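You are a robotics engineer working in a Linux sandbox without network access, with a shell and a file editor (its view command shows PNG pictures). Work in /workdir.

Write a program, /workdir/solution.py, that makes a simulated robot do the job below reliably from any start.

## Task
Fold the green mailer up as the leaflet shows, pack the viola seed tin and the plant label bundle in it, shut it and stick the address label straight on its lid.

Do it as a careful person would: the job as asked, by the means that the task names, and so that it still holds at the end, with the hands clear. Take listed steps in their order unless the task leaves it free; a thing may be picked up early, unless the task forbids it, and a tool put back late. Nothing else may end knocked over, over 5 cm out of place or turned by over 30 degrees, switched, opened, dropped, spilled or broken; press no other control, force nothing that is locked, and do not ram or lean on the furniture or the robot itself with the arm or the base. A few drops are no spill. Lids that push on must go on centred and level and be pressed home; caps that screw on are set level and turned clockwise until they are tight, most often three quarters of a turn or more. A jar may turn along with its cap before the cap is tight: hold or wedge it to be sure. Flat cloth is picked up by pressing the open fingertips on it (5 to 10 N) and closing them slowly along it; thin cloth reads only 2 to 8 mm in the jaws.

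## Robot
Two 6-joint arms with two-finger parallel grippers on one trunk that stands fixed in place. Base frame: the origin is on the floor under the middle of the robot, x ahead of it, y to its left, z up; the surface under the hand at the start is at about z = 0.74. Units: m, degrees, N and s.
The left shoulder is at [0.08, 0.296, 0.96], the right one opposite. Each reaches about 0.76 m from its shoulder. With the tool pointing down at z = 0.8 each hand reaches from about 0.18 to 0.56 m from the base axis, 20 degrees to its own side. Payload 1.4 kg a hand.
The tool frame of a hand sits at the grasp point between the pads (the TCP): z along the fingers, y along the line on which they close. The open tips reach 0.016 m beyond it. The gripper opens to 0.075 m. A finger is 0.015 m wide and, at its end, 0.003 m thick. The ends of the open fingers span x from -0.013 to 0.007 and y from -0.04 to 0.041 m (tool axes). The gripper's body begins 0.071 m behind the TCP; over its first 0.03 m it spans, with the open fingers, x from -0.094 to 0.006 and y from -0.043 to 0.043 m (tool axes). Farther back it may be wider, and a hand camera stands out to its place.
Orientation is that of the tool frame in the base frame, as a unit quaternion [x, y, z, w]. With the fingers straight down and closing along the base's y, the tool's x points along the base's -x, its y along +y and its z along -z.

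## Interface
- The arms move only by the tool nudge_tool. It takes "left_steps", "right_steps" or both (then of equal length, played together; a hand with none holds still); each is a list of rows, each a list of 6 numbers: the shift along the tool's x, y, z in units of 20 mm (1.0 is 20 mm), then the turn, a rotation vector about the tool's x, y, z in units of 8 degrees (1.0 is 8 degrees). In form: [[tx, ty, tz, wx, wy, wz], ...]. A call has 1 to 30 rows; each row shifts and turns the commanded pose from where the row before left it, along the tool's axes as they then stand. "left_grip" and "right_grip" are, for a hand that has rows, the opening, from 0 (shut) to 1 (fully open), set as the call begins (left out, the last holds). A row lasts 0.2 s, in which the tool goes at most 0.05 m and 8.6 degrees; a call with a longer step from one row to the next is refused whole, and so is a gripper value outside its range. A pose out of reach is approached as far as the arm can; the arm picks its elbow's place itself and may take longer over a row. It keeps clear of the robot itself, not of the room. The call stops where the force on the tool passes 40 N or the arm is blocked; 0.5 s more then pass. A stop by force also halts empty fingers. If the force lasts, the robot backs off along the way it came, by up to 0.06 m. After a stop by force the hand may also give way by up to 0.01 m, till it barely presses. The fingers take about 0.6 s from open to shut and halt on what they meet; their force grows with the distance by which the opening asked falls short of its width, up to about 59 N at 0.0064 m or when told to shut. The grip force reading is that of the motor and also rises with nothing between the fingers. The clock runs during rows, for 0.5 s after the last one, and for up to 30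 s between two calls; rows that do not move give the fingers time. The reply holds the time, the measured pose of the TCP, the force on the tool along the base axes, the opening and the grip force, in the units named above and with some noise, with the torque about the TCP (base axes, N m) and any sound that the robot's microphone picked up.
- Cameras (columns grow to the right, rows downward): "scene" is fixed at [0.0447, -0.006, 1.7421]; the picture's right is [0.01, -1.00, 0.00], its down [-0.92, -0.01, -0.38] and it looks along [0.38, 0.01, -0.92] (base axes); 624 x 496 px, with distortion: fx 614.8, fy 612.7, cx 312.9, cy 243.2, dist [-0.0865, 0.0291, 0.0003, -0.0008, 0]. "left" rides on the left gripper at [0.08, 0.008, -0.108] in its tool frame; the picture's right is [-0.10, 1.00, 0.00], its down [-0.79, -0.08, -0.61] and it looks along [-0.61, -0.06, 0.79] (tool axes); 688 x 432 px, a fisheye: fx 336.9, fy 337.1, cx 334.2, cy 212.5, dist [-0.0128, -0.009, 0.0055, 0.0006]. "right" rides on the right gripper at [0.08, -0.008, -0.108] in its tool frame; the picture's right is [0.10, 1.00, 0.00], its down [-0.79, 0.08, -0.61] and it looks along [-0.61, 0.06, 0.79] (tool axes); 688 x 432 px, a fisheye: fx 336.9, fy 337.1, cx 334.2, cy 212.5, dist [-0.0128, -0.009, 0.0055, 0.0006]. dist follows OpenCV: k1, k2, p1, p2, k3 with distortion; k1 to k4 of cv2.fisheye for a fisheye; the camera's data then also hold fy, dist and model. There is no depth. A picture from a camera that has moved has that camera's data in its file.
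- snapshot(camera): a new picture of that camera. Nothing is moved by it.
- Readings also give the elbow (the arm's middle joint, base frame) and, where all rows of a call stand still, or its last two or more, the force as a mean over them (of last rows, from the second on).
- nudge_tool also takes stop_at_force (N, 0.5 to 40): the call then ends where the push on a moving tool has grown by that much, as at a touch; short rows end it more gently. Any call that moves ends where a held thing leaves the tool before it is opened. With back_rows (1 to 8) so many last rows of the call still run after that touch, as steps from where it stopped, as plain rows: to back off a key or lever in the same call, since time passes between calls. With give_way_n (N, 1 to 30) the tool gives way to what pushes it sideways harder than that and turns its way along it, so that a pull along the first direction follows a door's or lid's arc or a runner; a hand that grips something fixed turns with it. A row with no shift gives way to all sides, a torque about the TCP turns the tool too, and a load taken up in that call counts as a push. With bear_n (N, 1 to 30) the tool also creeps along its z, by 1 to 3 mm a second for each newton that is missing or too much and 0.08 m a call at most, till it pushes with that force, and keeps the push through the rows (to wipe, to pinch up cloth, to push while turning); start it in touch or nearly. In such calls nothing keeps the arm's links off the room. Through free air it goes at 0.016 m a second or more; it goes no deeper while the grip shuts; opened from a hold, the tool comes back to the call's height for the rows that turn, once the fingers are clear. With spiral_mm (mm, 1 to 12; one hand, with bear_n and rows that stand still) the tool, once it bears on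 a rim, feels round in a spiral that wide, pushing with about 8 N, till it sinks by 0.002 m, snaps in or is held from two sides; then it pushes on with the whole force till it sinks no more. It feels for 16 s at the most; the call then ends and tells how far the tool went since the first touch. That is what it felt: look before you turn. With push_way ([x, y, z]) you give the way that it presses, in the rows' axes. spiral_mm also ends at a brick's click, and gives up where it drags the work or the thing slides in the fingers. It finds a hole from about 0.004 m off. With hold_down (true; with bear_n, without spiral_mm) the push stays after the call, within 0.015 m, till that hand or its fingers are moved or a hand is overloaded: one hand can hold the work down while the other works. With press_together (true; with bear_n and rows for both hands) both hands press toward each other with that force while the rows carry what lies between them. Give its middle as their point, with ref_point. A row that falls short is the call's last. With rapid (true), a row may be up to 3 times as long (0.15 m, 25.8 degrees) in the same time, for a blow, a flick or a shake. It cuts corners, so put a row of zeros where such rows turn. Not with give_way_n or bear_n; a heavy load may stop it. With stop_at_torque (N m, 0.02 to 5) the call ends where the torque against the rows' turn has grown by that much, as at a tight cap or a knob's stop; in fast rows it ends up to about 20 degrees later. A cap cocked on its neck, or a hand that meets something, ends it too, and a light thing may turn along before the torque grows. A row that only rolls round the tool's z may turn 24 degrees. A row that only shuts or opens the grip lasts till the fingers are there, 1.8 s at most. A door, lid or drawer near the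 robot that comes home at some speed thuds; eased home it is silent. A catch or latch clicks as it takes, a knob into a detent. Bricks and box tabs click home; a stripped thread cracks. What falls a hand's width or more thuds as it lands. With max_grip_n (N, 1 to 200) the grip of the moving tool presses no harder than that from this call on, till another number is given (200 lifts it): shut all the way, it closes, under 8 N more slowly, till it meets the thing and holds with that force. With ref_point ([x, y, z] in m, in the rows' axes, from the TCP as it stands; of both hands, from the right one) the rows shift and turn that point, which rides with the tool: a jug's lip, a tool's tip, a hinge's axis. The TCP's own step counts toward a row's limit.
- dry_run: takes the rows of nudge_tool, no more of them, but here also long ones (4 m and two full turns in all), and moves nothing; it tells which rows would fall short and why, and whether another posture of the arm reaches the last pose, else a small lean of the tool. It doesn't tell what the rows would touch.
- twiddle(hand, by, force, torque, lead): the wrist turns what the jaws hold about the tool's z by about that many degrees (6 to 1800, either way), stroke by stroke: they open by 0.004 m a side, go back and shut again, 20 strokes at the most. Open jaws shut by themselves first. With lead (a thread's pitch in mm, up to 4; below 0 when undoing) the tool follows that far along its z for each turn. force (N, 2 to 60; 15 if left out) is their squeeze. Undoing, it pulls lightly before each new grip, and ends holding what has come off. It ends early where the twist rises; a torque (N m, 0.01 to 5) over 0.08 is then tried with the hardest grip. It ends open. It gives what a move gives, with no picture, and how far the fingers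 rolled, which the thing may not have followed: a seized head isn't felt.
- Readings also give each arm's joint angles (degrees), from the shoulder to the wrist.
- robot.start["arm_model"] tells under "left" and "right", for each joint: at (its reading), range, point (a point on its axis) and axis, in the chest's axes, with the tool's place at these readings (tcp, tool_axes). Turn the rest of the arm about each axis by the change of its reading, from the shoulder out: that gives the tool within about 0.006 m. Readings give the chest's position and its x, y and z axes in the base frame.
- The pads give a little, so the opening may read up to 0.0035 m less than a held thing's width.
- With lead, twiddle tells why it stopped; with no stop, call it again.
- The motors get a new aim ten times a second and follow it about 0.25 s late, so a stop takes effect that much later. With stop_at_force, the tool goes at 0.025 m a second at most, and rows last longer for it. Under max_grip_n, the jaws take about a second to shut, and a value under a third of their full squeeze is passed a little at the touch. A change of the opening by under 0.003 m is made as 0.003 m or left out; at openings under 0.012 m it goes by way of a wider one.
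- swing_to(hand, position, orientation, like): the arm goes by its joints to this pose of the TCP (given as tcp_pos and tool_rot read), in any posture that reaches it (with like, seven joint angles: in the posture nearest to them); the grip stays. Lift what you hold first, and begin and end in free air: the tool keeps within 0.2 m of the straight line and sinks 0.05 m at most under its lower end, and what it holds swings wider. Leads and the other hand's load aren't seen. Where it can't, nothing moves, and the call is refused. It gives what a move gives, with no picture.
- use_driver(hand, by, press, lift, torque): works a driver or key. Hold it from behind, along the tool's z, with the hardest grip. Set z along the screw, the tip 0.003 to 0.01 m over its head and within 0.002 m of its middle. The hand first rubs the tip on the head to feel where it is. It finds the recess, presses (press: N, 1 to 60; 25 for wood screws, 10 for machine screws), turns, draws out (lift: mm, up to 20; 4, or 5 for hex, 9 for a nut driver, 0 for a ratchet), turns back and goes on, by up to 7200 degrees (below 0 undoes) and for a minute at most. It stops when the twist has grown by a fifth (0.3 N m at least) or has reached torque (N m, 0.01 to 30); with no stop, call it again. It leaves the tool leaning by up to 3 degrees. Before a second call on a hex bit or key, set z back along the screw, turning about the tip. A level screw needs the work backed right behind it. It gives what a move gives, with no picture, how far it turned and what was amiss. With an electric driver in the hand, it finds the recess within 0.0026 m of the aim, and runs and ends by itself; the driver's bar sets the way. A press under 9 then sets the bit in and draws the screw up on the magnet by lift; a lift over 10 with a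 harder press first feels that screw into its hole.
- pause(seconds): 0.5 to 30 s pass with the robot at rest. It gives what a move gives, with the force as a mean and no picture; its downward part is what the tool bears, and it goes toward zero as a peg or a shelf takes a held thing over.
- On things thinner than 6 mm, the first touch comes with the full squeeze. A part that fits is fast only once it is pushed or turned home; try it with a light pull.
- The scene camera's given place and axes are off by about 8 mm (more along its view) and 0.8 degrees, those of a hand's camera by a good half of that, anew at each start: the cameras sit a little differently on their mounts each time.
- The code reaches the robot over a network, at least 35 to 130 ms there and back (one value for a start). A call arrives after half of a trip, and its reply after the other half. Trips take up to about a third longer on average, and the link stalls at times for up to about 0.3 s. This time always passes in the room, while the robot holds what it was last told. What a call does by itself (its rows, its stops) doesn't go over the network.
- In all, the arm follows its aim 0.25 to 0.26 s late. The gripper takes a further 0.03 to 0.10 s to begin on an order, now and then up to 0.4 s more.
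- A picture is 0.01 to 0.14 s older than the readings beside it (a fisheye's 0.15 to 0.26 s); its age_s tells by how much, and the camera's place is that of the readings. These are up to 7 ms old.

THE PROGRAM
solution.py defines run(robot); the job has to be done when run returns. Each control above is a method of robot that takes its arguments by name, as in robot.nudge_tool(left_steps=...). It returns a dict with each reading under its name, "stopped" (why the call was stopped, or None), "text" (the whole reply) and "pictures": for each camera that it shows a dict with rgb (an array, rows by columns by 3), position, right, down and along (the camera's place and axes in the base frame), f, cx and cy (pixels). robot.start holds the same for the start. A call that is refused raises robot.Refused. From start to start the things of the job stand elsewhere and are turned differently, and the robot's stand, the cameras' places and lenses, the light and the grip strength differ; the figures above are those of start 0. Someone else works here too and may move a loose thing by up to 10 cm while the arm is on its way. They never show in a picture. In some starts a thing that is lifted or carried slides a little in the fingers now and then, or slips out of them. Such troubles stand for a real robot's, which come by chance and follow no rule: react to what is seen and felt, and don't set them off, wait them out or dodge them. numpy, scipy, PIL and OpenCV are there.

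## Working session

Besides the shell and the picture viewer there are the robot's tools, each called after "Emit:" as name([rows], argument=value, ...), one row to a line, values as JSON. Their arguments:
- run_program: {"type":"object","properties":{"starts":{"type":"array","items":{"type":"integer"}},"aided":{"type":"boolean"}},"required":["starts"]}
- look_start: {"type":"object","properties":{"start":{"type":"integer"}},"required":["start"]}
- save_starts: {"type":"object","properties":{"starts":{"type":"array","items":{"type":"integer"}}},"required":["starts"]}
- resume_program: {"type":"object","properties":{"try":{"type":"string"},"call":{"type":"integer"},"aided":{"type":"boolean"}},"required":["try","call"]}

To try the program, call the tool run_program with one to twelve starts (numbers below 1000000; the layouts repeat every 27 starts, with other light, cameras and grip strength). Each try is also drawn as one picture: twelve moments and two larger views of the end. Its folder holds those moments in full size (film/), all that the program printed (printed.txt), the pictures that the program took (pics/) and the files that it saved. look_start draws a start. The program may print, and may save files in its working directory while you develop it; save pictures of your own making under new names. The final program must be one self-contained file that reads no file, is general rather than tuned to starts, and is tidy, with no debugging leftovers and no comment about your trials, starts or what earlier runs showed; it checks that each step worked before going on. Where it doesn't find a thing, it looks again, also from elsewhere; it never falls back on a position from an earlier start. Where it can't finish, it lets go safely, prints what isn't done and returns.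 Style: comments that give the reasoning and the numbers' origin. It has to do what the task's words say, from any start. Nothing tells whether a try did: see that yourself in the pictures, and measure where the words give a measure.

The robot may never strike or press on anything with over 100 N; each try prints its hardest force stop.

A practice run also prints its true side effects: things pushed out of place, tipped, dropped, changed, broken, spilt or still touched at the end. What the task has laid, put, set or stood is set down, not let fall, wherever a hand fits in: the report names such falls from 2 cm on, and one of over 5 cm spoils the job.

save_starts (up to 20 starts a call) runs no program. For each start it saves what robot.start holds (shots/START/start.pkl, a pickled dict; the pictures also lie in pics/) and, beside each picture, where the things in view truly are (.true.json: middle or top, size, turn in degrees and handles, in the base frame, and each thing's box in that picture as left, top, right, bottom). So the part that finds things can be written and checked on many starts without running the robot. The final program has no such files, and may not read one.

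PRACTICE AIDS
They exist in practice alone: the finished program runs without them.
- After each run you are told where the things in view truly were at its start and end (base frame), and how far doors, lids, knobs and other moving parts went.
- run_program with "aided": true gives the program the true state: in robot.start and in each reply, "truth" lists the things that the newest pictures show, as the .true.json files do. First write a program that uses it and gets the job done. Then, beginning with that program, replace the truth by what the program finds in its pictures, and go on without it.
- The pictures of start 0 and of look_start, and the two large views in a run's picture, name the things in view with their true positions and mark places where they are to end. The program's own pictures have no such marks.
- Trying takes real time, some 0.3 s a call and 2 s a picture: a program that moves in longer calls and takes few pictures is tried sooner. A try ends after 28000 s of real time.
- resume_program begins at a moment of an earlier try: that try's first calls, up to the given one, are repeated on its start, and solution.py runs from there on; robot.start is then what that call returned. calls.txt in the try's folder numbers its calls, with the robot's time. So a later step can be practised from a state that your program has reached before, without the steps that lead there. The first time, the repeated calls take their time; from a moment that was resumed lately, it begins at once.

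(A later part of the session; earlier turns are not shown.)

Emit:
run_program(starts=[441,449,450,451,452,453,454,455], aided=true)

```text
start 441: the program ran to its end; ended at 1315 s after 634 calls; force stops 0; side effects: none; picture: runs/150_start441/film.png
truly, at the start (base frame, m): green mailer middle [0.314, -0.061, 0.741], turned -63.0 degrees; viola seed tin middle [0.262, 0.291, 0.748], turned 75.0 degrees; green mailer inside top [0.318, -0.059, 0.743], turned -63.0 degrees; plant label bundle middle [0.44, 0.319, 0.748], turned -145.0 degrees; address label middle [0.47, -0.329, 0.815], turned -111.0 degrees; green mailer front wall middle [0.24, -0.099, 0.741], turned to 0.0 degrees (shut 90.0, open 0.0); green mailer right front ear middle [0.292, -0.2, 0.741], turned to -0.0 degrees (shut 90.0, open 0.0); green mailer right outer wall middle [0.371, -0.172, 0.741], turned to -0.0 degrees (shut 90.0, open 0.0); green mailer right wall top middle [0.386, -0.202, 0.741], turned to 0.0 degrees (shut 90.0, open 0.0); green mailer right back ear middle [0.439, -0.125, 0.741], turned to 0.0 degrees (shut 90.0, open 0.0); green mailer back wall middle [0.39, -0.023, 0.741], turned to -0.0 degrees (shut 90.0, open 0.0); green mailer right inner wall middle [0.401, -0.232, 0.741], turned to 0.0 degrees (shut 90.0, open 0.0); green mailer left inner wall middle [0.228, 0.109, 0.741], turned to 0.0 degrees (shut 90.0, open 0.0); green mailer left front ear middle [0.189, 0.003, 0.741], turned to -0.0 degrees (shut 90.0, open 0.0); green mailer left back ear middle [0.337, 0.077, 0.741], turned to 0.0 degrees (shut 90.0, open 0.0); green mailer left wall top middle [0.243, 0.08, 0.741], turned to 0.0 degrees (shut 90.0, open 0.0)
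truly, at the end (base frame, m): address label middle [0.375, -0.001, 0.802], turned -88.0 degrees; green mailer left wall top middle [0.371, 0.11, 0.803], turned to 82.5 degrees (shut 90.0, open 0.0); green mailer right wall top middle [0.374, -0.071, 0.802], turned to 91.7 degrees (shut 90.0, open 0.0); green mailer left outer wall middle [0.371, 0.113, 0.772], turned to 89.6 degrees (shut 90.0, open 0.0); green mailer right outer wall middle [0.374, -0.074, 0.772], turned to 89.6 degrees (shut 90.0, open 0.0); green mailer left inner wall middle [0.371, 0.106, 0.773], turned to 96.8 degrees (shut 90.0, open 0.0); green mailer left lid wing middle [0.372, 0.102, 0.778], turned to 89.0 degrees (shut 90.0, open 0.0); green mailer right inner wall middle [0.374, -0.067, 0.772], turned to 87.6 degrees (shut 90.0, open 0.0); green mailer right lid wing middle [0.375, -0.062, 0.778], turned to 90.3 degrees (shut 90.0, open 0.0); green mailer lid middle [0.373, 0.019, 0.8], turned to 91.4 degrees (shut 90.0, open 0.0); green mailer front wall middle [0.319, 0.018, 0.772], turned to 89.3 degrees (shut 90.0, open 0.0); green mailer tuck flap middle [0.322, 0.018, 0.771], turned to 88.1 degrees (shut 90.0, open 0.0); green mailer back wall middle [0.425, 0.021, 0.772], turned to 91.1 degrees (shut 90.0, open 0.0); label feeder middle [0.507, -0.344, 0.777], turned -111.0 degrees; cover card middle [0.308, 0.535, 0.751], turned -89.0 degrees; batten rest middle [0.356, 0.535, 0.744], turned -90.0 degrees
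truly, parts that move: green mailer front wall turns from 90 (shut) to 0 (open) degrees: 0 at the start, 0 to 145.9 on the way, 89.3 at the end; green mailer right front ear turns from 90 (shut) to 0 (open) degrees: -0 at the start, -26.4 to 156.8 on the way, 89.5 at the end; green mailer right outer wall turns from 90 (shut) to 0 (open) degrees: -0 at the start, -0.1 to 90.5 on the way, 89.6 at the end; green mailer right wall top turns from 90 (shut) to 0 (open) degrees: 0 at the start, 0 to 97 on the way, 91.7 at the end; green mailer right back ear turns from 90 (shut) to 0 (open) degrees: 0 at the start, -28.3 to 166.5 on the way, 89.5 at the end; green mailer back wall turns from 90 (shut) to 0 (open) degrees: -0 at the start, -0 to 92.7 on the way, 91.1 at the end; green mailer right inner wall turns from 90 (shut) to 0 (open) degrees: 0 at the start, -0.1 to 110.2 on the way, 87.6 at the end; green mailer left inner wall turns from 90 (shut) to 0 (open) degrees: 0 at the start, -0.1 to 111.1 on the way, 96.8 at the end
The mailer is folded, packed, shut and labelled.

start 449: the program ran to its end; ended at 1372 s after 654 calls; force stops 0; side effects: none; picture: runs/150_start449/film.png
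truly, at the start (base frame, m): green mailer middle [0.328, 0.018, 0.741], turned -81.0 degrees; viola seed tin middle [0.374, 0.387, 0.748], turned 14.0 degrees; green mailer inside top [0.332, 0.019, 0.743], turned -81.0 degrees; plant label bundle middle [0.445, 0.254, 0.748], turned 43.0 degrees; address label middle [0.491, -0.346, 0.815], turned -94.0 degrees; green mailer right outer wall middle [0.347, -0.104, 0.741], turned to -0.0 degrees (shut 90.0, open 0.0); green mailer right wall top middle [0.352, -0.138, 0.741], turned to 0.0 degrees (shut 90.0, open 0.0); green mailer right front ear middle [0.263, -0.106, 0.741], turned to -0.0 degrees (shut 90.0, open 0.0); green mailer left wall top middle [0.304, 0.174, 0.741], turned to 0.0 degrees (shut 90.0, open 0.0); green mailer left outer wall middle [0.309, 0.141, 0.741], turned to -0.0 degrees (shut 90.0, open 0.0); green mailer right inner wall middle [0.357, -0.171, 0.741], turned to 0.0 degrees (shut 90.0, open 0.0); green mailer left inner wall middle [0.299, 0.207, 0.741], turned to 0.0 degrees (shut 90.0, open 0.0); green mailer left front ear middle [0.229, 0.118, 0.741], turned to -0.0 degrees (shut 90.0, open 0.0); green mailer right back ear middle [0.427, -0.082, 0.741], turned to 0.0 degrees (shut 90.0, open 0.0); green mailer left back ear middle [0.393, 0.143, 0.741], turned to 0.0 degrees (shut 90.0, open 0.0); green mailer front wall middle [0.245, 0.006, 0.741], turned to 0.0 degrees (shut 90.0, open 0.0)
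truly, at the end (base frame, m): address label middle [0.409, -0.026, 0.802], turned -89.0 degrees; green mailer left wall top middle [0.407, 0.085, 0.803], turned to 80.4 degrees (shut 90.0, open 0.0); green mailer right wall top middle [0.41, -0.095, 0.802], turned to 91.3 degrees (shut 90.0, open 0.0); green mailer left outer wall middle [0.407, 0.088, 0.772], turned to 89.6 degrees (shut 90.0, open 0.0); green mailer right outer wall middle [0.41, -0.099, 0.772], turned to 89.6 degrees (shut 90.0, open 0.0); green mailer left inner wall middle [0.407, 0.081, 0.774], turned to 98.8 degrees (shut 90.0, open 0.0); green mailer right inner wall middle [0.41, -0.092, 0.772], turned to 88.1 degrees (shut 90.0, open 0.0); green mailer right lid wing middle [0.411, -0.087, 0.778], turned to 91.6 degrees (shut 90.0, open 0.0); green mailer lid middle [0.409, -0.005, 0.8], turned to 91.4 degrees (shut 90.0, open 0.0); label feeder middle [0.531, -0.349, 0.777], turned -94.0 degrees; green mailer front wall middle [0.355, -0.006, 0.772], turned to 89.3 degrees (shut 90.0, open 0.0); green mailer back wall middle [0.461, -0.004, 0.772], turned to 91.1 degrees (shut 90.0, open 0.0); cover card middle [0.358, 0.535, 0.751], turned -89.0 degrees; batten rest middle [0.406, 0.535, 0.744], turned -90.0 degrees; blue blotter middle [0.443, 0.535, 0.751], turned -89.0 degrees; pink blotter middle [0.273, 0.535, 0.751], turned -91.0 degrees
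truly, parts that move: green mailer right outer wall turns from 90 (shut) to 0 (open) degrees: -0 at the start, -5.5 to 90.5 on the way, 89.6 at the end; green mailer right wall top turns from 90 (shut) to 0 (open) degrees: 0 at the start, -0.1 to 99.3 on the way, 91.3 at the end; green mailer right front ear turns from 90 (shut) to 0 (open) degrees: -0 at the start, -33.6 to 157.5 on the way, 89.5 at the end; green mailer left wall top turns from 90 (shut) to 0 (open) degrees: 0 at the start, 0 to 88.9 on the way, 80.4 at the end; green mailer left outer wall turns from 90 (shut) to 0 (open) degrees: -0 at the start, -0.1 to 90.4 on the way, 89.6 at the end; green mailer right inner wall turns from 90 (shut) to 0 (open) degrees: 0 at the start, -0.1 to 110.3 on the way, 88.1 at the end; green mailer left inner wall turns from 90 (shut) to 0 (open) degrees: 0 at the start, -0.2 to 110.4 on the way, 98.8 at the end; green mailer left front ear turns from 90 (shut) to 0 (open) degrees: -0 at the start, -25.7 to 164.2 on the way, 89.5 at the end
The mailer is folded, packed, shut and labelled.

start 450: the program ran to its end; ended at 1350 s after 635 calls; force stops 1, the hardest at 40 N; side effects: none; picture: runs/150_start450/film.png
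truly, at the start (base frame, m): green mailer middle [0.361, 0.026, 0.741], turned -80.0 degrees; viola seed tin middle [0.336, 0.333, 0.748], turned -83.0 degrees; green mailer inside top [0.365, 0.027, 0.743], turned -80.0 degrees; plant label bundle middle [0.573, 0.272, 0.748], turned 88.0 degrees; address label middle [0.583, -0.3, 0.815], turned -84.0 degrees; green mailer left inner wall middle [0.327, 0.214, 0.741], turned to 0.0 degrees (shut 90.0, open 0.0); green mailer right front ear middle [0.3, -0.1, 0.741], turned to -0.0 degrees (shut 90.0, open 0.0); green mailer left wall top middle [0.333, 0.182, 0.741], turned to 0.0 degrees (shut 90.0, open 0.0); green mailer right outer wall middle [0.383, -0.096, 0.741], turned to -0.0 degrees (shut 90.0, open 0.0); green mailer right wall top middle [0.389, -0.129, 0.741], turned to 0.0 degrees (shut 90.0, open 0.0); green mailer left outer wall middle [0.339, 0.148, 0.741], turned to -0.0 degrees (shut 90.0, open 0.0); green mailer right inner wall middle [0.395, -0.162, 0.741], turned to 0.0 degrees (shut 90.0, open 0.0); green mailer front wall middle [0.278, 0.011, 0.741], turned to 0.0 degrees (shut 90.0, open 0.0); green mailer left back ear middle [0.422, 0.153, 0.741], turned to 0.0 degrees (shut 90.0, open 0.0); green mailer left front ear middle [0.259, 0.123, 0.741], turned to -0.0 degrees (shut 90.0, open 0.0); green mailer right back ear middle [0.462, -0.071, 0.741], turned to 0.0 degrees (shut 90.0, open 0.0)
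truly, at the end (base frame, m): address label middle [0.377, -0.059, 0.802], turned -91.0 degrees; green mailer left wall top middle [0.377, 0.051, 0.803], turned to 83.7 degrees (shut 90.0, open 0.0); green mailer right wall top middle [0.374, -0.13, 0.802], turned to 90.5 degrees (shut 90.0, open 0.0); green mailer left outer wall middle [0.377, 0.054, 0.772], turned to 89.6 degrees (shut 90.0, open 0.0); green mailer right outer wall middle [0.374, -0.133, 0.772], turned to 89.5 degrees (shut 90.0, open 0.0); green mailer left inner wall middle [0.377, 0.047, 0.773], turned to 95.6 degrees (shut 90.0, open 0.0); green mailer right inner wall middle [0.374, -0.126, 0.772], turned to 88.8 degrees (shut 90.0, open 0.0); green mailer right lid wing middle [0.376, -0.121, 0.778], turned to 90.5 degrees (shut 90.0, open 0.0); green mailer left lid wing middle [0.378, 0.042, 0.778], turned to 92.1 degrees (shut 90.0, open 0.0); green mailer lid middle [0.376, -0.039, 0.8], turned to 91.4 degrees (shut 90.0, open 0.0); green mailer front wall middle [0.322, -0.038, 0.772], turned to 89.3 degrees (shut 90.0, open 0.0); green mailer back wall middle [0.429, -0.04, 0.772], turned to 91.1 degrees (shut 90.0, open 0.0); label feeder middle [0.623, -0.296, 0.777], turned -84.0 degrees; pink blotter middle [0.323, 0.535, 0.751], turned -91.0 degrees; cover card middle [0.408, 0.535, 0.751], turned -89.0 degrees; batten rest middle [0.455, 0.535, 0.744], turned -90.0 degrees
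truly, parts that move: green mailer left inner wall turns from 90 (shut) to 0 (open) degrees: 0 at the start, -0.1 to 110.7 on the way, 95.6 at the end; green mailer right front ear turns from 90 (shut) to 0 (open) degrees: -0 at the start, -33.4 to 156.4 on the way, 89.5 at the end; green mailer left wall top turns from 90 (shut) to 0 (open) degrees: 0 at the start, 0 to 99 on the way, 83.7 at the end; green mailer right outer wall turns from 90 (shut) to 0 (open) degrees: -0 at the start, -8.1 to 90.5 on the way, 89.5 at the end; green mailer right wall top turns from 90 (shut) to 0 (open) degrees: 0 at the start, -0.1 to 92.2 on the way, 90.5 at the end; green mailer left outer wall turns from 90 (shut) to 0 (open) degrees: -0 at the start, -0.2 to 90.5 on the way, 89.6 at the end; green mailer right inner wall turns from 90 (shut) to 0 (open) degrees: 0 at the start, -0.1 to 111.1 on the way, 88.8 at the end; green mailer front wall turns from 90 (shut) to 0 (open) degrees: 0 at the start, -0.1 to 148.4 on the way, 89.3 at the end
The mailer is folded, packed, shut and labelled.

start 451: the program ran to its end; ended at 1319 s after 640 calls; force stops 1, the hardest at 40 N; side effects: none; picture: runs/150_start451/film.png
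truly, at the start (base frame, m): green mailer middle [0.359, 0.004, 0.741], turned -106.0 degrees; viola seed tin middle [0.331, 0.298, 0.748], turned 172.0 degrees; green mailer inside top [0.363, 0.003, 0.743], turned -106.0 degrees; plant label bundle middle [0.542, 0.203, 0.748], turned 145.0 degrees; address label middle [0.509, -0.252, 0.815], turned -119.0 degrees; pink blotter middle [0.273, 0.535, 0.751], turned -91.0 degrees; green mailer right front ear middle [0.248, -0.081, 0.741], turned to -0.0 degrees (shut 90.0, open 0.0); green mailer right outer wall middle [0.324, -0.114, 0.741], turned to -0.0 degrees (shut 90.0, open 0.0); green mailer right wall top middle [0.315, -0.147, 0.741], turned to 0.0 degrees (shut 90.0, open 0.0); cover card middle [0.358, 0.535, 0.751], turned -89.0 degrees; green mailer front wall middle [0.279, 0.028, 0.741], turned to 0.0 degrees (shut 90.0, open 0.0); green mailer right inner wall middle [0.306, -0.179, 0.741], turned to 0.0 degrees (shut 90.0, open 0.0); green mailer right back ear middle [0.407, -0.128, 0.741], turned to 0.0 degrees (shut 90.0, open 0.0); batten rest middle [0.406, 0.535, 0.744], turned -90.0 degrees; green mailer back wall middle [0.44, -0.019, 0.741], turned to -0.0 degrees (shut 90.0, open 0.0); blue blotter middle [0.443, 0.535, 0.751], turned -89.0 degrees
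truly, at the end (base frame, m): address label middle [0.42, -0.023, 0.802], turned -88.0 degrees; green mailer left wall top middle [0.417, 0.087, 0.803], turned to 82.4 degrees (shut 90.0, open 0.0); green mailer right wall top middle [0.424, -0.093, 0.802], turned to 92.3 degrees (shut 90.0, open 0.0); green mailer left outer wall middle [0.417, 0.09, 0.772], turned to 89.6 degrees (shut 90.0, open 0.0); green mailer right outer wall middle [0.424, -0.096, 0.772], turned to 89.6 degrees (shut 90.0, open 0.0); green mailer left inner wall middle [0.417, 0.083, 0.773], turned to 96.9 degrees (shut 90.0, open 0.0); green mailer left lid wing middle [0.419, 0.079, 0.778], turned to 89.0 degrees (shut 90.0, open 0.0); green mailer right inner wall middle [0.424, -0.089, 0.772], turned to 87.1 degrees (shut 90.0, open 0.0); green mailer right lid wing middle [0.425, -0.084, 0.778], turned to 91.1 degrees (shut 90.0, open 0.0); label feeder middle [0.544, -0.272, 0.777], turned -119.0 degrees; green mailer lid middle [0.421, -0.003, 0.8], turned to 91.4 degrees (shut 90.0, open 0.0); green mailer front wall middle [0.367, -0.005, 0.772], turned to 89.3 degrees (shut 90.0, open 0.0); green mailer back wall middle [0.474, -0.001, 0.772], turned to 91.1 degrees (shut 90.0, open 0.0); cover card middle [0.358, 0.535, 0.751], turned -89.0 degrees; batten rest middle [0.406, 0.535, 0.744], turned -90.0 degrees; blue blotter middle [0.443, 0.535, 0.751], turned -89.0 degrees
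truly, parts that move: green mailer right front ear turns from 90 (shut) to 0 (open) degrees: -0 at the start, -27.9 to 159.4 on the way, 89.5 at the end; green mailer right outer wall turns from 90 (shut) to 0 (open) degrees: -0 at the start, -0.1 to 90.4 on the way, 89.6 at the end; green mailer right wall top turns from 90 (shut) to 0 (open) degrees: 0 at the start, 0 to 95.6 on the way, 92.3 at the end; green mailer front wall turns from 90 (shut) to 0 (open) degrees: 0 at the start, 0 to 147 on the way, 89.3 at the end; green mailer right inner wall turns from 90 (shut) to 0 (open) degrees: 0 at the start, -0.1 to 111.8 on the way, 87.1 at the end; green mailer right back ear turns from 90 (shut) to 0 (open) degrees: 0 at the start, -27.8 to 165 on the way, 89.5 at the end; green mailer back wall turns from 90 (shut) to 0 (open) degrees: -0 at the start, -0 to 92.9 on the way, 91.1 at the end; green mailer left front ear turns from 90 (shut) to 0 (open) degrees: -0 at the start, -31.5 to 156.6 on the way, 89.5 at the end
The mailer is folded, packed, shut and labelled.

start 452: the program ran to its end; ended at 1302 s after 631 calls; force stops 0; side effects: none; picture: runs/150_start452/film.png
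truly, at the start (base frame, m): green mailer middle [0.354, -0.013, 0.741], turned -99.0 degrees; viola seed tin middle [0.385, 0.361, 0.748], turned -176.0 degrees; green mailer inside top [0.358, -0.014, 0.743], turned -99.0 degrees; plant label bundle middle [0.57, 0.198, 0.748], turned 178.0 degrees; address label middle [0.306, -0.396, 0.815], turned -65.0 degrees; green mailer left front ear middle [0.291, 0.112, 0.741], turned to -0.0 degrees (shut 90.0, open 0.0); green mailer right outer wall middle [0.334, -0.136, 0.741], turned to -0.0 degrees (shut 90.0, open 0.0); green mailer right wall top middle [0.328, -0.169, 0.741], turned to 0.0 degrees (shut 90.0, open 0.0); green mailer right front ear middle [0.254, -0.112, 0.741], turned to -0.0 degrees (shut 90.0, open 0.0); green mailer left outer wall middle [0.374, 0.109, 0.741], turned to -0.0 degrees (shut 90.0, open 0.0); green mailer left wall top middle [0.38, 0.142, 0.741], turned to 0.0 degrees (shut 90.0, open 0.0); green mailer right inner wall middle [0.322, -0.202, 0.741], turned to 0.0 degrees (shut 90.0, open 0.0); green mailer left inner wall middle [0.386, 0.175, 0.741], turned to 0.0 degrees (shut 90.0, open 0.0); green mailer right back ear middle [0.417, -0.139, 0.741], turned to 0.0 degrees (shut 90.0, open 0.0); green mailer front wall middle [0.271, 0.001, 0.741], turned to 0.0 degrees (shut 90.0, open 0.0); green mailer back wall middle [0.437, -0.027, 0.741], turned to -0.0 degrees (shut 90.0, open 0.0)
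truly, at the end (base frame, m): address label middle [0.42, -0.012, 0.802], turned -88.0 degrees; green mailer left wall top middle [0.414, 0.098, 0.803], turned to 81.7 degrees (shut 90.0, open 0.0); green mailer right wall top middle [0.423, -0.082, 0.803], turned to 87.3 degrees (shut 90.0, open 0.0); green mailer right outer wall middle [0.424, -0.085, 0.772], turned to 89.6 degrees (shut 90.0, open 0.0); green mailer left outer wall middle [0.414, 0.102, 0.772], turned to 89.6 degrees (shut 90.0, open 0.0); green mailer left inner wall middle [0.415, 0.094, 0.774], turned to 97.5 degrees (shut 90.0, open 0.0); green mailer right inner wall middle [0.423, -0.078, 0.773], turned to 92.0 degrees (shut 90.0, open 0.0); green mailer left lid wing middle [0.416, 0.091, 0.778], turned to 89.0 degrees (shut 90.0, open 0.0); green mailer right lid wing middle [0.424, -0.073, 0.778], turned to 92.2 degrees (shut 90.0, open 0.0); label feeder middle [0.342, -0.379, 0.777], turned -65.0 degrees; green mailer lid middle [0.419, 0.008, 0.8], turned to 91.5 degrees (shut 90.0, open 0.0); green mailer front wall middle [0.365, 0.006, 0.772], turned to 89.3 degrees (shut 90.0, open 0.0); green mailer back wall middle [0.472, 0.011, 0.772], turned to 91.1 degrees (shut 90.0, open 0.0); cover card middle [0.358, 0.535, 0.751], turned -89.0 degrees; batten rest middle [0.406, 0.535, 0.744], turned -90.0 degrees; blue blotter middle [0.443, 0.535, 0.751], turned -89.0 degrees
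truly, parts that move: green mailer left front ear turns from 90 (shut) to 0 (open) degrees: -0 at the start, -33.7 to 161.4 on the way, 89.5 at the end; green mailer right outer wall turns from 90 (shut) to 0 (open) degrees: -0 at the start, -0.1 to 90.4 on the way, 89.6 at the end; green mailer right wall top turns from 90 (shut) to 0 (open) degrees: 0 at the start, 0 to 99.4 on the way, 87.3 at the end; green mailer right front ear turns from 90 (shut) to 0 (open) degrees: -0 at the start, -28.1 to 141.2 on the way, 89.5 at the end; green mailer left outer wall turns from 90 (shut) to 0 (open) degrees: -0 at the start, -5.5 to 90.6 on the way, 89.6 at the end; green mailer left wall top turns from 90 (shut) to 0 (open) degrees: 0 at the start, -0.6 to 93.3 on the way, 81.7 at the end; green mailer right inner wall turns from 90 (shut) to 0 (open) degrees: 0 at the start, -0.1 to 111 on the way, 92 at the end; green mailer left inner wall turns from 90 (shut) to 0 (open) degrees: 0 at the start, -0.2 to 108 on the way, 97.5 at the end
The mailer is folded, packed, shut and labelled.

start 453: the program ran to its end; ended at 1382 s after 673 calls; force stops 0; side effects: none; picture: runs/150_start453/film.png
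truly, at the start (base frame, m): green mailer middle [0.318, 0.061, 0.741], turned -60.0 degrees; viola seed tin middle [0.247, 0.427, 0.748], turned 122.0 degrees; green mailer inside top [0.321, 0.063, 0.743], turned -60.0 degrees; plant label bundle middle [0.462, 0.414, 0.748], turned -141.0 degrees; address label middle [0.371, -0.294, 0.815], turned -103.0 degrees; green mailer front wall middle [0.246, 0.019, 0.741], turned to 0.0 degrees (shut 90.0, open 0.0); green mailer right front ear middle [0.304, -0.078, 0.741], turned to -0.0 degrees (shut 90.0, open 0.0); green mailer left inner wall middle [0.222, 0.227, 0.741], turned to 0.0 degrees (shut 90.0, open 0.0); green mailer left back ear middle [0.332, 0.201, 0.741], turned to 0.0 degrees (shut 90.0, open 0.0); green mailer left wall top middle [0.239, 0.198, 0.741], turned to 0.0 degrees (shut 90.0, open 0.0); green mailer right outer wall middle [0.38, -0.046, 0.741], turned to -0.0 degrees (shut 90.0, open 0.0); green mailer left outer wall middle [0.256, 0.169, 0.741], turned to -0.0 degrees (shut 90.0, open 0.0); green mailer left lid wing middle [0.41, 0.235, 0.741], turned to 0.0 degrees (shut 90.0, open 0.0); green mailer right wall top middle [0.397, -0.075, 0.741], turned to 0.0 degrees (shut 90.0, open 0.0); green mailer left front ear middle [0.189, 0.118, 0.741], turned to -0.0 degrees (shut 90.0, open 0.0); green mailer back wall middle [0.391, 0.104, 0.741], turned to -0.0 degrees (shut 90.0, open 0.0)
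truly, at the end (base frame, m): address label middle [0.373, -0.003, 0.802], turned -88.0 degrees; green mailer left wall top middle [0.367, 0.107, 0.803], turned to 76.9 degrees (shut 90.0, open 0.0); green mailer right wall top middle [0.374, -0.074, 0.802], turned to 92.7 degrees (shut 90.0, open 0.0); green mailer left outer wall middle [0.367, 0.11, 0.772], turned to 89.7 degrees (shut 90.0, open 0.0); green mailer right outer wall middle [0.374, -0.077, 0.772], turned to 89.6 degrees (shut 90.0, open 0.0); green mailer left inner wall middle [0.367, 0.103, 0.774], turned to 102.2 degrees (shut 90.0, open 0.0); green mailer right lid wing middle [0.375, -0.066, 0.778], turned to 89.0 degrees (shut 90.0, open 0.0); green mailer right inner wall middle [0.374, -0.07, 0.772], turned to 86.6 degrees (shut 90.0, open 0.0); label feeder middle [0.411, -0.304, 0.777], turned -103.0 degrees; green mailer lid middle [0.371, 0.017, 0.8], turned to 91.4 degrees (shut 90.0, open 0.0); green mailer front wall middle [0.317, 0.014, 0.772], turned to 89.3 degrees (shut 90.0, open 0.0); green mailer tuck flap middle [0.32, 0.015, 0.771], turned to 88.2 degrees (shut 90.0, open 0.0); green mailer back wall middle [0.423, 0.019, 0.772], turned to 91.1 degrees (shut 90.0, open 0.0); cover card middle [0.308, 0.585, 0.751], turned -89.0 degrees; leaflet middle [0.711, 0.089, 0.873], turned -86.0 degrees; batten rest middle [0.356, 0.585, 0.744], turned -90.0 degrees
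truly, parts that move: green mailer front wall turns from 90 (shut) to 0 (open) degrees: 0 at the start, 0 to 142.7 on the way, 89.3 at the end; green mailer right front ear turns from 90 (shut) to 0 (open) degrees: -0 at the start, -17.3 to 140.3 on the way, 89.5 at the end; green mailer left inner wall turns from 90 (shut) to 0 (open) degrees: 0 at the start, -0.1 to 111.3 on the way, 102.2 at the end; green mailer left back ear turns from 90 (shut) to 0 (open) degrees: 0 at the start, -40.6 to 169.9 on the way, 89.5 at the end; green mailer left wall top turns from 90 (shut) to 0 (open) degrees: 0 at the start, -0.7 to 87.4 on the way, 76.9 at the end; green mailer right outer wall turns from 90 (shut) to 0 (open) degrees: -0 at the start, -1.6 to 90.4 on the way, 89.6 at the end; green mailer left outer wall turns from 90 (shut) to 0 (open) degrees: -0 at the start, -5.8 to 91.4 on the way, 89.7 at the end; green mailer left lid wing turns from 90 (shut) to 0 (open) degrees: 0 at the start, -33.1 to 157.2 on the way, 89 at the end
The mailer is folded, packed, shut and labelled.

start 454: the program ran to its end; ended at 1335 s after 642 calls; force stops 0; side effects: none; picture: runs/150_start454/film.png
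truly, at the start (base frame, m): green mailer middle [0.375, -0.008, 0.741], turned -78.0 degrees; viola seed tin middle [0.336, 0.322, 0.748], turned 127.0 degrees; green mailer inside top [0.379, -0.007, 0.743], turned -78.0 degrees; plant label bundle middle [0.521, 0.248, 0.748], turned 28.0 degrees; address label middle [0.366, -0.43, 0.815], turned -113.0 degrees; green mailer left wall top middle [0.341, 0.146, 0.741], turned to 0.0 degrees (shut 90.0, open 0.0); green mailer left outer wall middle [0.348, 0.113, 0.741], turned to -0.0 degrees (shut 90.0, open 0.0); green mailer left inner wall middle [0.334, 0.178, 0.741], turned to 0.0 degrees (shut 90.0, open 0.0); green mailer right wall top middle [0.409, -0.162, 0.741], turned to 0.0 degrees (shut 90.0, open 0.0); green mailer right front ear middle [0.319, -0.137, 0.741], turned to -0.0 degrees (shut 90.0, open 0.0); green mailer right outer wall middle [0.402, -0.129, 0.741], turned to -0.0 degrees (shut 90.0, open 0.0); green mailer left front ear middle [0.27, 0.085, 0.741], turned to -0.0 degrees (shut 90.0, open 0.0); green mailer right inner wall middle [0.416, -0.195, 0.741], turned to 0.0 degrees (shut 90.0, open 0.0); green mailer left back ear middle [0.431, 0.12, 0.741], turned to 0.0 degrees (shut 90.0, open 0.0); green mailer right back ear middle [0.48, -0.101, 0.741], turned to 0.0 degrees (shut 90.0, open 0.0); green mailer front wall middle [0.293, -0.026, 0.741], turned to 0.0 degrees (shut 90.0, open 0.0)
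truly, at the end (base frame, m): green mailer middle [0.383, -0.03, 0.741], turned -94.0 degrees; address label middle [0.382, -0.048, 0.802], turned -93.0 degrees; green mailer right wall top middle [0.378, -0.12, 0.802], turned to 91.9 degrees (shut 90.0, open 0.0); green mailer left wall top middle [0.389, 0.06, 0.803], turned to 77.6 degrees (shut 90.0, open 0.0); green mailer right outer wall middle [0.377, -0.123, 0.772], turned to 89.6 degrees (shut 90.0, open 0.0); green mailer right inner wall middle [0.378, -0.116, 0.772], turned to 87.4 degrees (shut 90.0, open 0.0); green mailer left outer wall middle [0.389, 0.064, 0.772], turned to 89.7 degrees (shut 90.0, open 0.0); green mailer right lid wing middle [0.379, -0.108, 0.778], turned to 97.9 degrees (shut 90.0, open 0.0); green mailer left inner wall middle [0.388, 0.057, 0.774], turned to 101.6 degrees (shut 90.0, open 0.0); green mailer lid middle [0.384, -0.03, 0.8], turned to 91.5 degrees (shut 90.0, open 0.0); green mailer front wall middle [0.329, -0.026, 0.772], turned to 89.3 degrees (shut 90.0, open 0.0); green mailer tuck flap middle [0.332, -0.026, 0.771], turned to 88.1 degrees (shut 90.0, open 0.0); green mailer back wall middle [0.436, -0.033, 0.772], turned to 91.1 degrees (shut 90.0, open 0.0); label feeder middle [0.404, -0.446, 0.777], turned -113.0 degrees; cover card middle [0.408, 0.485, 0.751], turned -89.0 degrees; pink blotter middle [0.323, 0.485, 0.751], turned -91.0 degrees
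truly, parts that move: green mailer left wall top turns from 90 (shut) to 0 (open) degrees: 0 at the start, -0.7 to 84.4 on the way, 77.6 at the end; green mailer left outer wall turns from 90 (shut) to 0 (open) degrees: -0 at the start, -0 to 91 on the way, 89.7 at the end; green mailer left inner wall turns from 90 (shut) to 0 (open) degrees: 0 at the start, -0.1 to 112.5 on the way, 101.6 at the end; green mailer right wall top turns from 90 (shut) to 0 (open) degrees: 0 at the start, 0 to 99 on the way, 91.9 at the end; green mailer right front ear turns from 90 (shut) to 0 (open) degrees: -0 at the start, -33.3 to 155.1 on the way, 89.5 at the end; green mailer right outer wall turns from 90 (shut) to 0 (open) degrees: -0 at the start, -4.4 to 90.5 on the way, 89.6 at the end; green mailer left front ear turns from 90 (shut) to 0 (open) degrees: -0 at the start, -22.4 to 163.2 on the way, 89.5 at the end; green mailer right inner wall turns from 90 (shut) to 0 (open) degrees: 0 at the start, 0 to 107.9 on the way, 87.4 at the end
528 While trying to fold the right wing: the crease wing_r is at 87 degrees.
The mailer is folded, packed, shut and labelled.

start 455: the program ran to its end; ended at 1367 s after 663 calls; force stops 0; side effects: none; picture: runs/150_start455/film.png
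truly, at the start (base frame, m): green mailer middle [0.373, -0.06, 0.741], turned -74.0 degrees; viola seed tin middle [0.405, 0.265, 0.748], turned 66.0 degrees; green mailer inside top [0.377, -0.059, 0.743], turned -74.0 degrees; plant label bundle middle [0.557, 0.219, 0.748], turned -26.0 degrees; address label middle [0.483, -0.332, 0.815], turned -90.0 degrees; green mailer right front ear middle [0.324, -0.191, 0.741], turned to -0.0 degrees (shut 90.0, open 0.0); green mailer front wall middle [0.292, -0.082, 0.741], turned to 0.0 degrees (shut 90.0, open 0.0); green mailer right outer wall middle [0.406, -0.179, 0.741], turned to -0.0 degrees (shut 90.0, open 0.0); green mailer right wall top middle [0.415, -0.212, 0.741], turned to 0.0 degrees (shut 90.0, open 0.0); green mailer left inner wall middle [0.321, 0.124, 0.741], turned to 0.0 degrees (shut 90.0, open 0.0); green mailer right inner wall middle [0.424, -0.244, 0.741], turned to 0.0 degrees (shut 90.0, open 0.0); green mailer left wall top middle [0.33, 0.092, 0.741], turned to 0.0 degrees (shut 90.0, open 0.0); green mailer left outer wall middle [0.339, 0.06, 0.741], turned to -0.0 degrees (shut 90.0, open 0.0); green mailer right back ear middle [0.483, -0.147, 0.741], turned to 0.0 degrees (shut 90.0, open 0.0); green mailer left front ear middle [0.263, 0.027, 0.741], turned to -0.0 degrees (shut 90.0, open 0.0); green mailer back wall middle [0.454, -0.037, 0.741], turned to -0.0 degrees (shut 90.0, open 0.0)
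truly, at the end (base frame, m): address label middle [0.388, 0.018, 0.802], turned -88.0 degrees; green mailer left wall top middle [0.382, 0.128, 0.803], turned to 82.8 degrees (shut 90.0, open 0.0); green mailer right wall top middle [0.389, -0.053, 0.802], turned to 92.4 degrees (shut 90.0, open 0.0); green mailer left outer wall middle [0.382, 0.131, 0.772], turned to 89.6 degrees (shut 90.0, open 0.0); green mailer left inner wall middle [0.383, 0.124, 0.773], turned to 96.5 degrees (shut 90.0, open 0.0); green mailer right outer wall middle [0.389, -0.056, 0.772], turned to 89.6 degrees (shut 90.0, open 0.0); green mailer left lid wing middle [0.384, 0.119, 0.778], turned to 91.4 degrees (shut 90.0, open 0.0); green mailer right lid wing middle [0.39, -0.045, 0.778], turned to 89.1 degrees (shut 90.0, open 0.0); green mailer right inner wall middle [0.389, -0.049, 0.772], turned to 86.9 degrees (shut 90.0, open 0.0); green mailer lid middle [0.386, 0.037, 0.8], turned to 91.4 degrees (shut 90.0, open 0.0); green mailer front wall middle [0.332, 0.036, 0.772], turned to 89.3 degrees (shut 90.0, open 0.0); green mailer tuck flap middle [0.335, 0.036, 0.771], turned to 88.2 degrees (shut 90.0, open 0.0); green mailer back wall middle [0.439, 0.039, 0.772], turned to 91.1 degrees (shut 90.0, open 0.0); label feeder middle [0.524, -0.332, 0.777], turned -90.0 degrees; cover card middle [0.358, 0.485, 0.751], turned -89.0 degrees; batten rest middle [0.406, 0.485, 0.744], turned -90.0 degrees
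truly, parts that move: green mailer right front ear turns from 90 (shut) to 0 (open) degrees: -0 at the start, -27.9 to 159.8 on the way, 89.5 at the end; green mailer front wall turns from 90 (shut) to 0 (open) degrees: 0 at the start, 0 to 146.9 on the way, 89.3 at the end; green mailer right outer wall turns from 90 (shut) to 0 (open) degrees: -0 at the start, -1.9 to 90.5 on the way, 89.6 at the end; green mailer right wall top turns from 90 (shut) to 0 (open) degrees: 0 at the start, 0 to 99 on the way, 92.4 at the end; green mailer left inner wall turns from 90 (shut) to 0 (open) degrees: 0 at the start, -0.2 to 110.4 on the way, 96.5 at the end; green mailer right inner wall turns from 90 (shut) to 0 (open) degrees: 0 at the start, -0.1 to 108.2 on the way, 86.9 at the end; green mailer left wall top turns from 90 (shut) to 0 (open) degrees: 0 at the start, -0.1 to 95.2 on the way, 82.8 at the end; green mailer left outer wall turns from 90 (shut) to 0 (open) degrees: -0 at the start, -9.3 to 90.5 on the way, 89.6 at the end
The mailer is folded, packed, shut and labelled.
```

```bash
cd /workdir && sed -n 215,493p src/7_fold.py
```

```text
        self.go(arm, *[self.on_wing(a, min(3.3, a / 4) * facing('back', back=a)) for a in np.linspace(wall, 98, 14)[1:]],
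                stride=10)
        self.hold_still(arm, 8)
        self.go(arm, *[self.on_wing(a, (a - 56) / 13 * facing('back', back=a)) for a in np.linspace(98, 56, 6)])
        self.let_go(arm, 45, 60)
        self.unpin(helper, To(vec(-10, 120, 80)))
        self.ready(*self.arms)
        self.confirm(arm, back=30)

    def overfold_back_wall(self, arm):
        """The lid comes down over the floor, so the helper holds its own side flap. The push goes
        downward as soon as it can, which keeps the blank from turning."""
        def pressing(wall, share=1.0):
            across = 3.3 * facing('back', back=wall)
            down = -3.5 / max(0.58, abs(np.cos(np.radians(wall)))) * Z
            return self.on_wing(wall, share * (across + np.clip((wall - 95) / 25, 0, 1) * (down - across)), slant=0)

        helper = self.other(arm)
        self.pin(helper, 10, 140, leaning(12, -30), 17, gap=0)
        wall = self.grip_wing(arm)
        self.expect(arm, back=88, lid=4, wing=-4, back_ear=-15, back_ear_r=-15)
        self.go(arm, *[pressing(a, min(1, (a - wall) / 40)) for a in np.linspace(wall, 166, 17)[1:]], stride=10, still=1)
        self.hold_still(arm, 20)
        self.go(arm, *[pressing(a, (a - 98) / 68) for a in np.linspace(166, 98, 10)])
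        self.let_go(arm, 45, 60)
        self.unpin(helper)
        self.ready(*self.arms)
        self.confirm(arm, back=78)

    @staticmethod
    def on_ear(wall, flip=1, slant=0.0):
        approach = unit(vec(slant, 0.8, 0.6))
        return To(*jaws_on('front_ear', -88, 108, approach, flip, front=wall,
                           front_ear=flap_in_line('front', approach, front=wall)))

    def grip_ear(self, arm, *how):
        now = self.angles(arm)
        self.grip_raised(arm, self.on_ear(now['front'], *how), 50, 38, 55, spot('front_ear', -88, 122, **now))
        return now['front']

    def lift_front_wall(self, arm):
        """By its ear. The wrist's roll ends at 104 degrees."""
        wall = self.angles(arm)['front']
        if wall < 15:
            self.grip_flap(arm, self.on_ear(0), spot('front_ear', -85, 138, 0, **self.angles(arm)), 50)
        else:
            self.grip_ear(arm)
        self.expect(arm, front=50, front_ear=25)
        self.go(arm, *[self.on_ear(a, slant=max(0, a - 80) / 200) for a in np.linspace(wall, 104, 14)[1:]], stride=10, still=1)
        self.hold_still(arm, 0.5)
        self.go(arm, *[self.on_ear(a) for a in np.linspace(90, 56, 5)])
        self.let_go(arm, 34, 55)
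        self.confirm(arm, front=35)

    def fold_front_wall(self, arm):
        """Once it is lifted, the same hold with the hand half a turn back takes the wall as far as it goes."""
        helper = self.other(arm)
        if self.angles(arm)['front'] < 15 and self.edge_height(arm, 'front_ear', -78, 138) < 14:
            self.pin(helper, -76, 108, leaning(16, -20, -90), 14, gap=26)  # in line with the thrust
            self.prise_up(arm, 'front_ear', -78, 138, 10, dict(front_ear=1), 77, 10, 2.5)
            self.unpin(helper)
        self.hold_floor(helper, 18, 40, leaning(27, 0), OPEN)
        if self.angles(arm)['front'] < 35:
            self.lift_front_wall(arm)
        wall = self.grip_ear(arm, -1, -0.15)
        self.expect(arm, front=85, front_ear=0)
        self.go(arm, *[self.on_ear(a, -1, -0.15) for a in np.linspace(wall, 160, 14)[1:]], stride=10, still=1)
        self.hold_still(arm, 20)
        self.go(arm, *[self.on_ear(a, -1, -0.15) for a in np.linspace(160, 97, 8)[1:]])
        self.let_go(arm, 45, 60)
        self.ready(arm)
        self.leave_floor(helper)
        self.confirm(arm, *self.side_views(*self.arms), front=72)

    # ------------------------------------------------------------------------ ears

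    def fold_ear(self, arm, wall):
        """Sweep the ear round with the shut fingertips until it nearly lies on its wall."""
        ear, lean = wall + '_ear', min(self.angles(arm)[wall], 82)  # the first touch pushes the wall out
        # At the back, the lean keeps the hand's body from getting behind the lid's wing.
        u, turn, farthest, force = (78.5, leaning(38, -35, 25), 168, 2.5) if wall == 'back' else (-78.5, leaning(0, -22), 152, 2)

        def behind(angle, share=0.0, radius=34, off=5):
            angles = {wall: lean, ear: angle}
            return To(spot(ear, u, EAR_V + radius, -off, **angles), turn, share * force * facing(ear, **angles))

        first = min(-15, self.angles(arm)[ear])  # the wall's overfold has bent it back
        outside = behind(first, 0, 75, 12)
        self.go(arm, To(outside.point + 50 * Z, turn), outside, behind(first, 0, 34, 12), gap=0)
        self.expect(arm, **{wall: 72, ear: 95})
        self.go(arm, *[behind(a, 1) for a in np.linspace(10, farthest, 15)], still=1)
        self.mark(ear)
        self.wait(15)
        clear = behind(80, 0, 34, 25)
        self.go(arm, *[behind(a, (a - 90) / 75) for a in np.linspace(farthest, 90, 5)], clear,
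                To(clear.point + vec(-20 * (u > 0), 30, 50)))
        self.confirm(arm, *self.side_views(arm), **{ear: 78})

    def fold_ears(self, arm):
        self.hold_floor(self.other(arm))
        for wall in ('front', 'back'):
            if self.angles(arm)[wall + '_ear'] < 78:
                self.fold_ear(arm, wall)
        self.leave_floor(self.other(arm))

    # ------------------------------------------------------------------------ side walls

    def seat_front_wall(self, arm):
        """A folded crease stays anywhere within some 20 degrees, and the ears' sweep pushed it out."""
        def outside(wall, force=0):
            return To(spot('front', -98.5, 62, -5, front=wall), leaning(15, -20), force * X)

        start = outside(min(75, self.angles(arm)['front']) - 25)
        self.expect(arm, front=86)
        self.go(arm, To(start.point + vec(0, 30, 60), start.turn), start, outside(80, 1), outside(95, 2), gap=0, still=1)
        self.mark('seat')
        self.go(arm, To(start.point + 10 * X, push=0), To(start.point + vec(0, 40, 60)), READY)

    def seat_back_wall(self, arm):
        """By the wing, and a little short of upright, which keeps the wing out of the side flap's way."""
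        now = self.angles(arm)
        self.grip_wing(arm, 50)
        if now['wing'] > 8:
            self.expect(arm, wing=-4)
            self.go(arm, *[self.on_wing(now['back'], 0, slant, now['lid']) for slant in (0.25, 0.5, 0.65)], stride=6, still=1)
            self.hold_still(arm, 8)
        self.expect(arm, back=83)
        self.go(arm, self.on_wing(91, facing('back', back=91), 0.1, 4), stride=6, still=2)
        self.mark('seat')
        self.go(arm, self.on_wing(83, 0, 0.1, 5), stride=6)
        self.let_go(arm, 30, 70)
        self.ready(arm)

    def push_lid_back(self, arm):
        """Once a side wall holds the back wall, a push on the wing bends both it and the lid backward."""
        now = self.angles(arm)

        def before(share, force, off=4):
            angles = dict(back=88, lid=now['lid'] - share * (now['lid'] + 22), wing=now['wing'] - share * (now['wing'] + 25))
            return To(spot('wing', 170, 107, THICKNESS + off, **angles), leaning(28, -22), -force * facing('wing', **angles))

        start = before(0, 0, 20)
        self.go(arm, To(start.point + vec(-15, 25, 55), start.turn), start, gap=0)
        self.expect(arm, lid=-2, wing=-6)
        self.go(arm, *[before(share, 5 * share) for share in np.linspace(0.2, 1, 5)], still=1)
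        self.mark('lid')
        self.wait(8)
        # Outward first: a finger that has slid off the wing's end would pull it forward again.
        self.go(arm, before(0.8, 0), To(before(0.8, 0).point + vec(0, 50, 15)), To(vec(20, 165, 130)), READY)

    def make_way(self, arm):
        """The ears only lie level, under the side wall's fold, while their walls are near upright.
        And the side flap, which reaches to u = 50, has to rise in front of the wing."""
        for _ in range(3 * (self.angles(arm)['outer'] < 70)):
            now, fixed = self.angles(arm), self.other(arm).own('outer') in self.locked
            in_the_way = spot('wing', 173, 133.7, **now)[0] < 54
            needs = [(self.seat_front_wall, now['front'] < 84 and not fixed),
                     (self.seat_back_wall, (now['back'] < 80 or in_the_way) and not fixed),
                     (self.push_lid_back, in_the_way and fixed)]
            if not any(needed for _, needed in needs):
                return
            for remedy, needed in needs:
                if needed:
                    remedy(arm)
            self.look()

    def raise_side(self, arm):
        """Curl the rim up, pinch it and stand the whole flap up, which folds the outer wall's foot."""
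        def on_rim(outer, curl, force=0):
            angles = dict(outer=outer, top=curl / 2, inner=curl / 2)
            point, turn = jaws_on('inner', 0, 200, folded('inner', angles)[1][:, 1], **angles)
            return To(point, turn @ about(Y, -22), force * facing('outer', **angles))

        # The two creases at the wall's top are half as stiff as its foot's, so they take most of it.
        self.prise_up(arm, 'inner', -6, RIM_V, 22, dict(outer=0.16, top=0.42, inner=0.42), 84, 8, 2.2)
        now = self.angles(arm)
        if self.edge_height(arm, 'inner', 0, RIM_V) > 42:
            outer, curl = now['outer'], min(now['top'] + now['inner'], 110 - now['outer'])
            grip = on_rim(outer, curl)._replace(point=spot('inner', 0, 200, **now))
            self.grip_raised(arm, grip, 30, 38, 50, spot('inner', 0, 210, **now))
        else:
            outer, curl, grip = 0, 36, on_rim(0, 36)
            self.go(arm, To(vec(-8, 245, 70), grip.turn), To(vec(-8, 245, 30)), To(vec(-8, 235, 9)), To(vec(0, 203, 9), rows=3),
                    tip=TIP - 19 * np.sign(grip.turn[2, 1]) * Y, gap=38)
            self.go(arm, grip._replace(rows=3), still=1)
            self.pinch(arm, 30)
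        self.expect(arm, outer=38, top=10, inner=8, wing=now['wing'])
        self.go(arm, *[on_rim(outer + t * (88 - outer), np.interp(t, [0, 0.57, 1], [curl, 0.4 * curl, 6]), 2)
                       for t in np.linspace(0, 1, 12)[1:]], still=1)
        self.hold_still(arm, 0.5)
        self.go(arm, *[on_rim(a, 12) for a in (75, 62, 52)])
        self.let_go(arm, 50, 50)
        self.confirm(arm, outer=30)

    def roll_side(self, arm):
        """The inner finger pushes the flap upright and bends it over; then the jaws straddle the wall,
        slide down it and squeeze it double, and a push down clicks the tabs into the floor."""
        def behind(outer, curl, force=3):
            angles = dict(outer=outer, top=curl - 15, inner=15)
            return To(spot('inner', 0, INNER_V + 18, -3, **angles), leaning(31, -28), force * facing('inner', **angles))

        now = self.angles(arm)
        curl = np.clip(now['top'] + now['inner'] - 10, 17, 90)
        start = behind(min(50, now['outer'] + 4), curl)
        self.go(arm, To(start.point + vec(0, 45, 50), start.turn), To(start.point + vec(0, 30, -5)),
                To(start.point + vec(0, 5, -3)), tip=finger(-26.5), gap=49.5)
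        self.expect(arm, outer=90, top=82, inner=98)
        self.go(arm, *[behind(a, curl + 3) for a in (55, 70, 85, 92)], *[behind(92, a, 5.5) for a in np.linspace(curl, 105, 6)[1:]],
                tip=finger(-26.5), still=1)
        self.mark('arc')
        self.go(arm, To(vec(0, 94, 48), leaning(31, -20), vec(0, -1, -3), 3), tip=finger(18), gap=36, still=1)
        self.go(arm, To(vec(0, 95, 24), leaning(31, -6), vec(0, -1, -2), 4), To(vec(0, 95, 17), leaning(31, 0), 0, 2),
                tip=finger(18), still=1)
        self.mark('down')
        for squeeze in (12, 12, 18):
            self.go(arm, To(vec(0, 90, 15), rows=3), gap=0, still=5)
            self.mark('squeezed')
            # A hard squeeze locks the layers by friction. Jaws that have jammed do not take a new limit.
            self.go(arm, gap=0, squeeze=squeeze, still=2)
            for force in (10, 16, 22):
                if arm.squeeze < 25 and self.sounds.count('click') < 2:
                    self.go(arm, To(vec(0, 90, 14), push=-force * Z, rows=2), still=1)
                    self.mark(force)
            if self.sounds.count('click') >= 2:
                break
            self.go(arm, To(push=0))
            self.go(arm, To(rows=2), To(vec(0, 90, 18)), gap=12.5)
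        self.leave_side(arm)

    def press_side(self, arm):
        """Tabs that have caught but not clicked go home under a push on the wall's inner top edge."""
        top = vec(-8, 87.5, 63)
        self.go(arm, To(top + vec(-15, 30, 50), leaning(20, -5, -90)), To(top + 12 * Z), gap=0)
        self.go(arm, To(top, rows=3))
        for force in (12, 20):
            self.go(arm, To(push=-force * Z, rows=4), still=1)
            self.mark(f'press{force}')
        self.unpin(arm, To(top + vec(-20, 60, 50)))
        self.ready(arm)

    def lock_side(self, arm):
        def standing():
            now = self.angles(arm)
            return now['outer'] > 80 and now['top'] + now['inner'] > 160

        self.sounds = ''
        if not standing():
            self.roll_side(arm)
        if self.sounds.count('click') < 2:
            self.confirm(arm, *self.side_views(arm))
            self.check(standing(), f'the {arm.name} wall sprang open again')
            self.press_side(arm)
            self.check('click' in self.sounds, f'the tabs of the {arm.name} wall did not click')
        self.lock(arm, outer=90, top=82, inner=98, front_ear=90, back_ear=90)

    def fold_side(self, arm):
        helper = self.other(arm)
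        if self.angles(arm)['outer'] < 22 and min(self.angles(arm)[ear] for ear in ('front_ear', 'back_ear')) < 65:
            self.fold_ears(arm)
        if helper.own('outer') in self.locked:
            self.hold_side(helper)
        else:
            self.hold_floor(helper)
        if self.angles(arm)['outer'] < 30:
            self.make_way(arm)
            self.raise_side(arm)
        self.make_way(arm)
        if helper.own('outer') not in self.locked:  # on the floor it would be in the way
            self.pin(helper, 0, 130, leaning(32, -12), 12, via=[To(vec(-25, 40, 90)), To(vec(-25, 130, 90))])
            self.make_way(arm)  # its wrist may have brushed the lid
        self.lock_side(arm)
        if helper.own('outer') in self.locked:
            self.leave_side(helper)
        else:
            self.unpin(helper)
            self.ready(helper)
        self.look()
```

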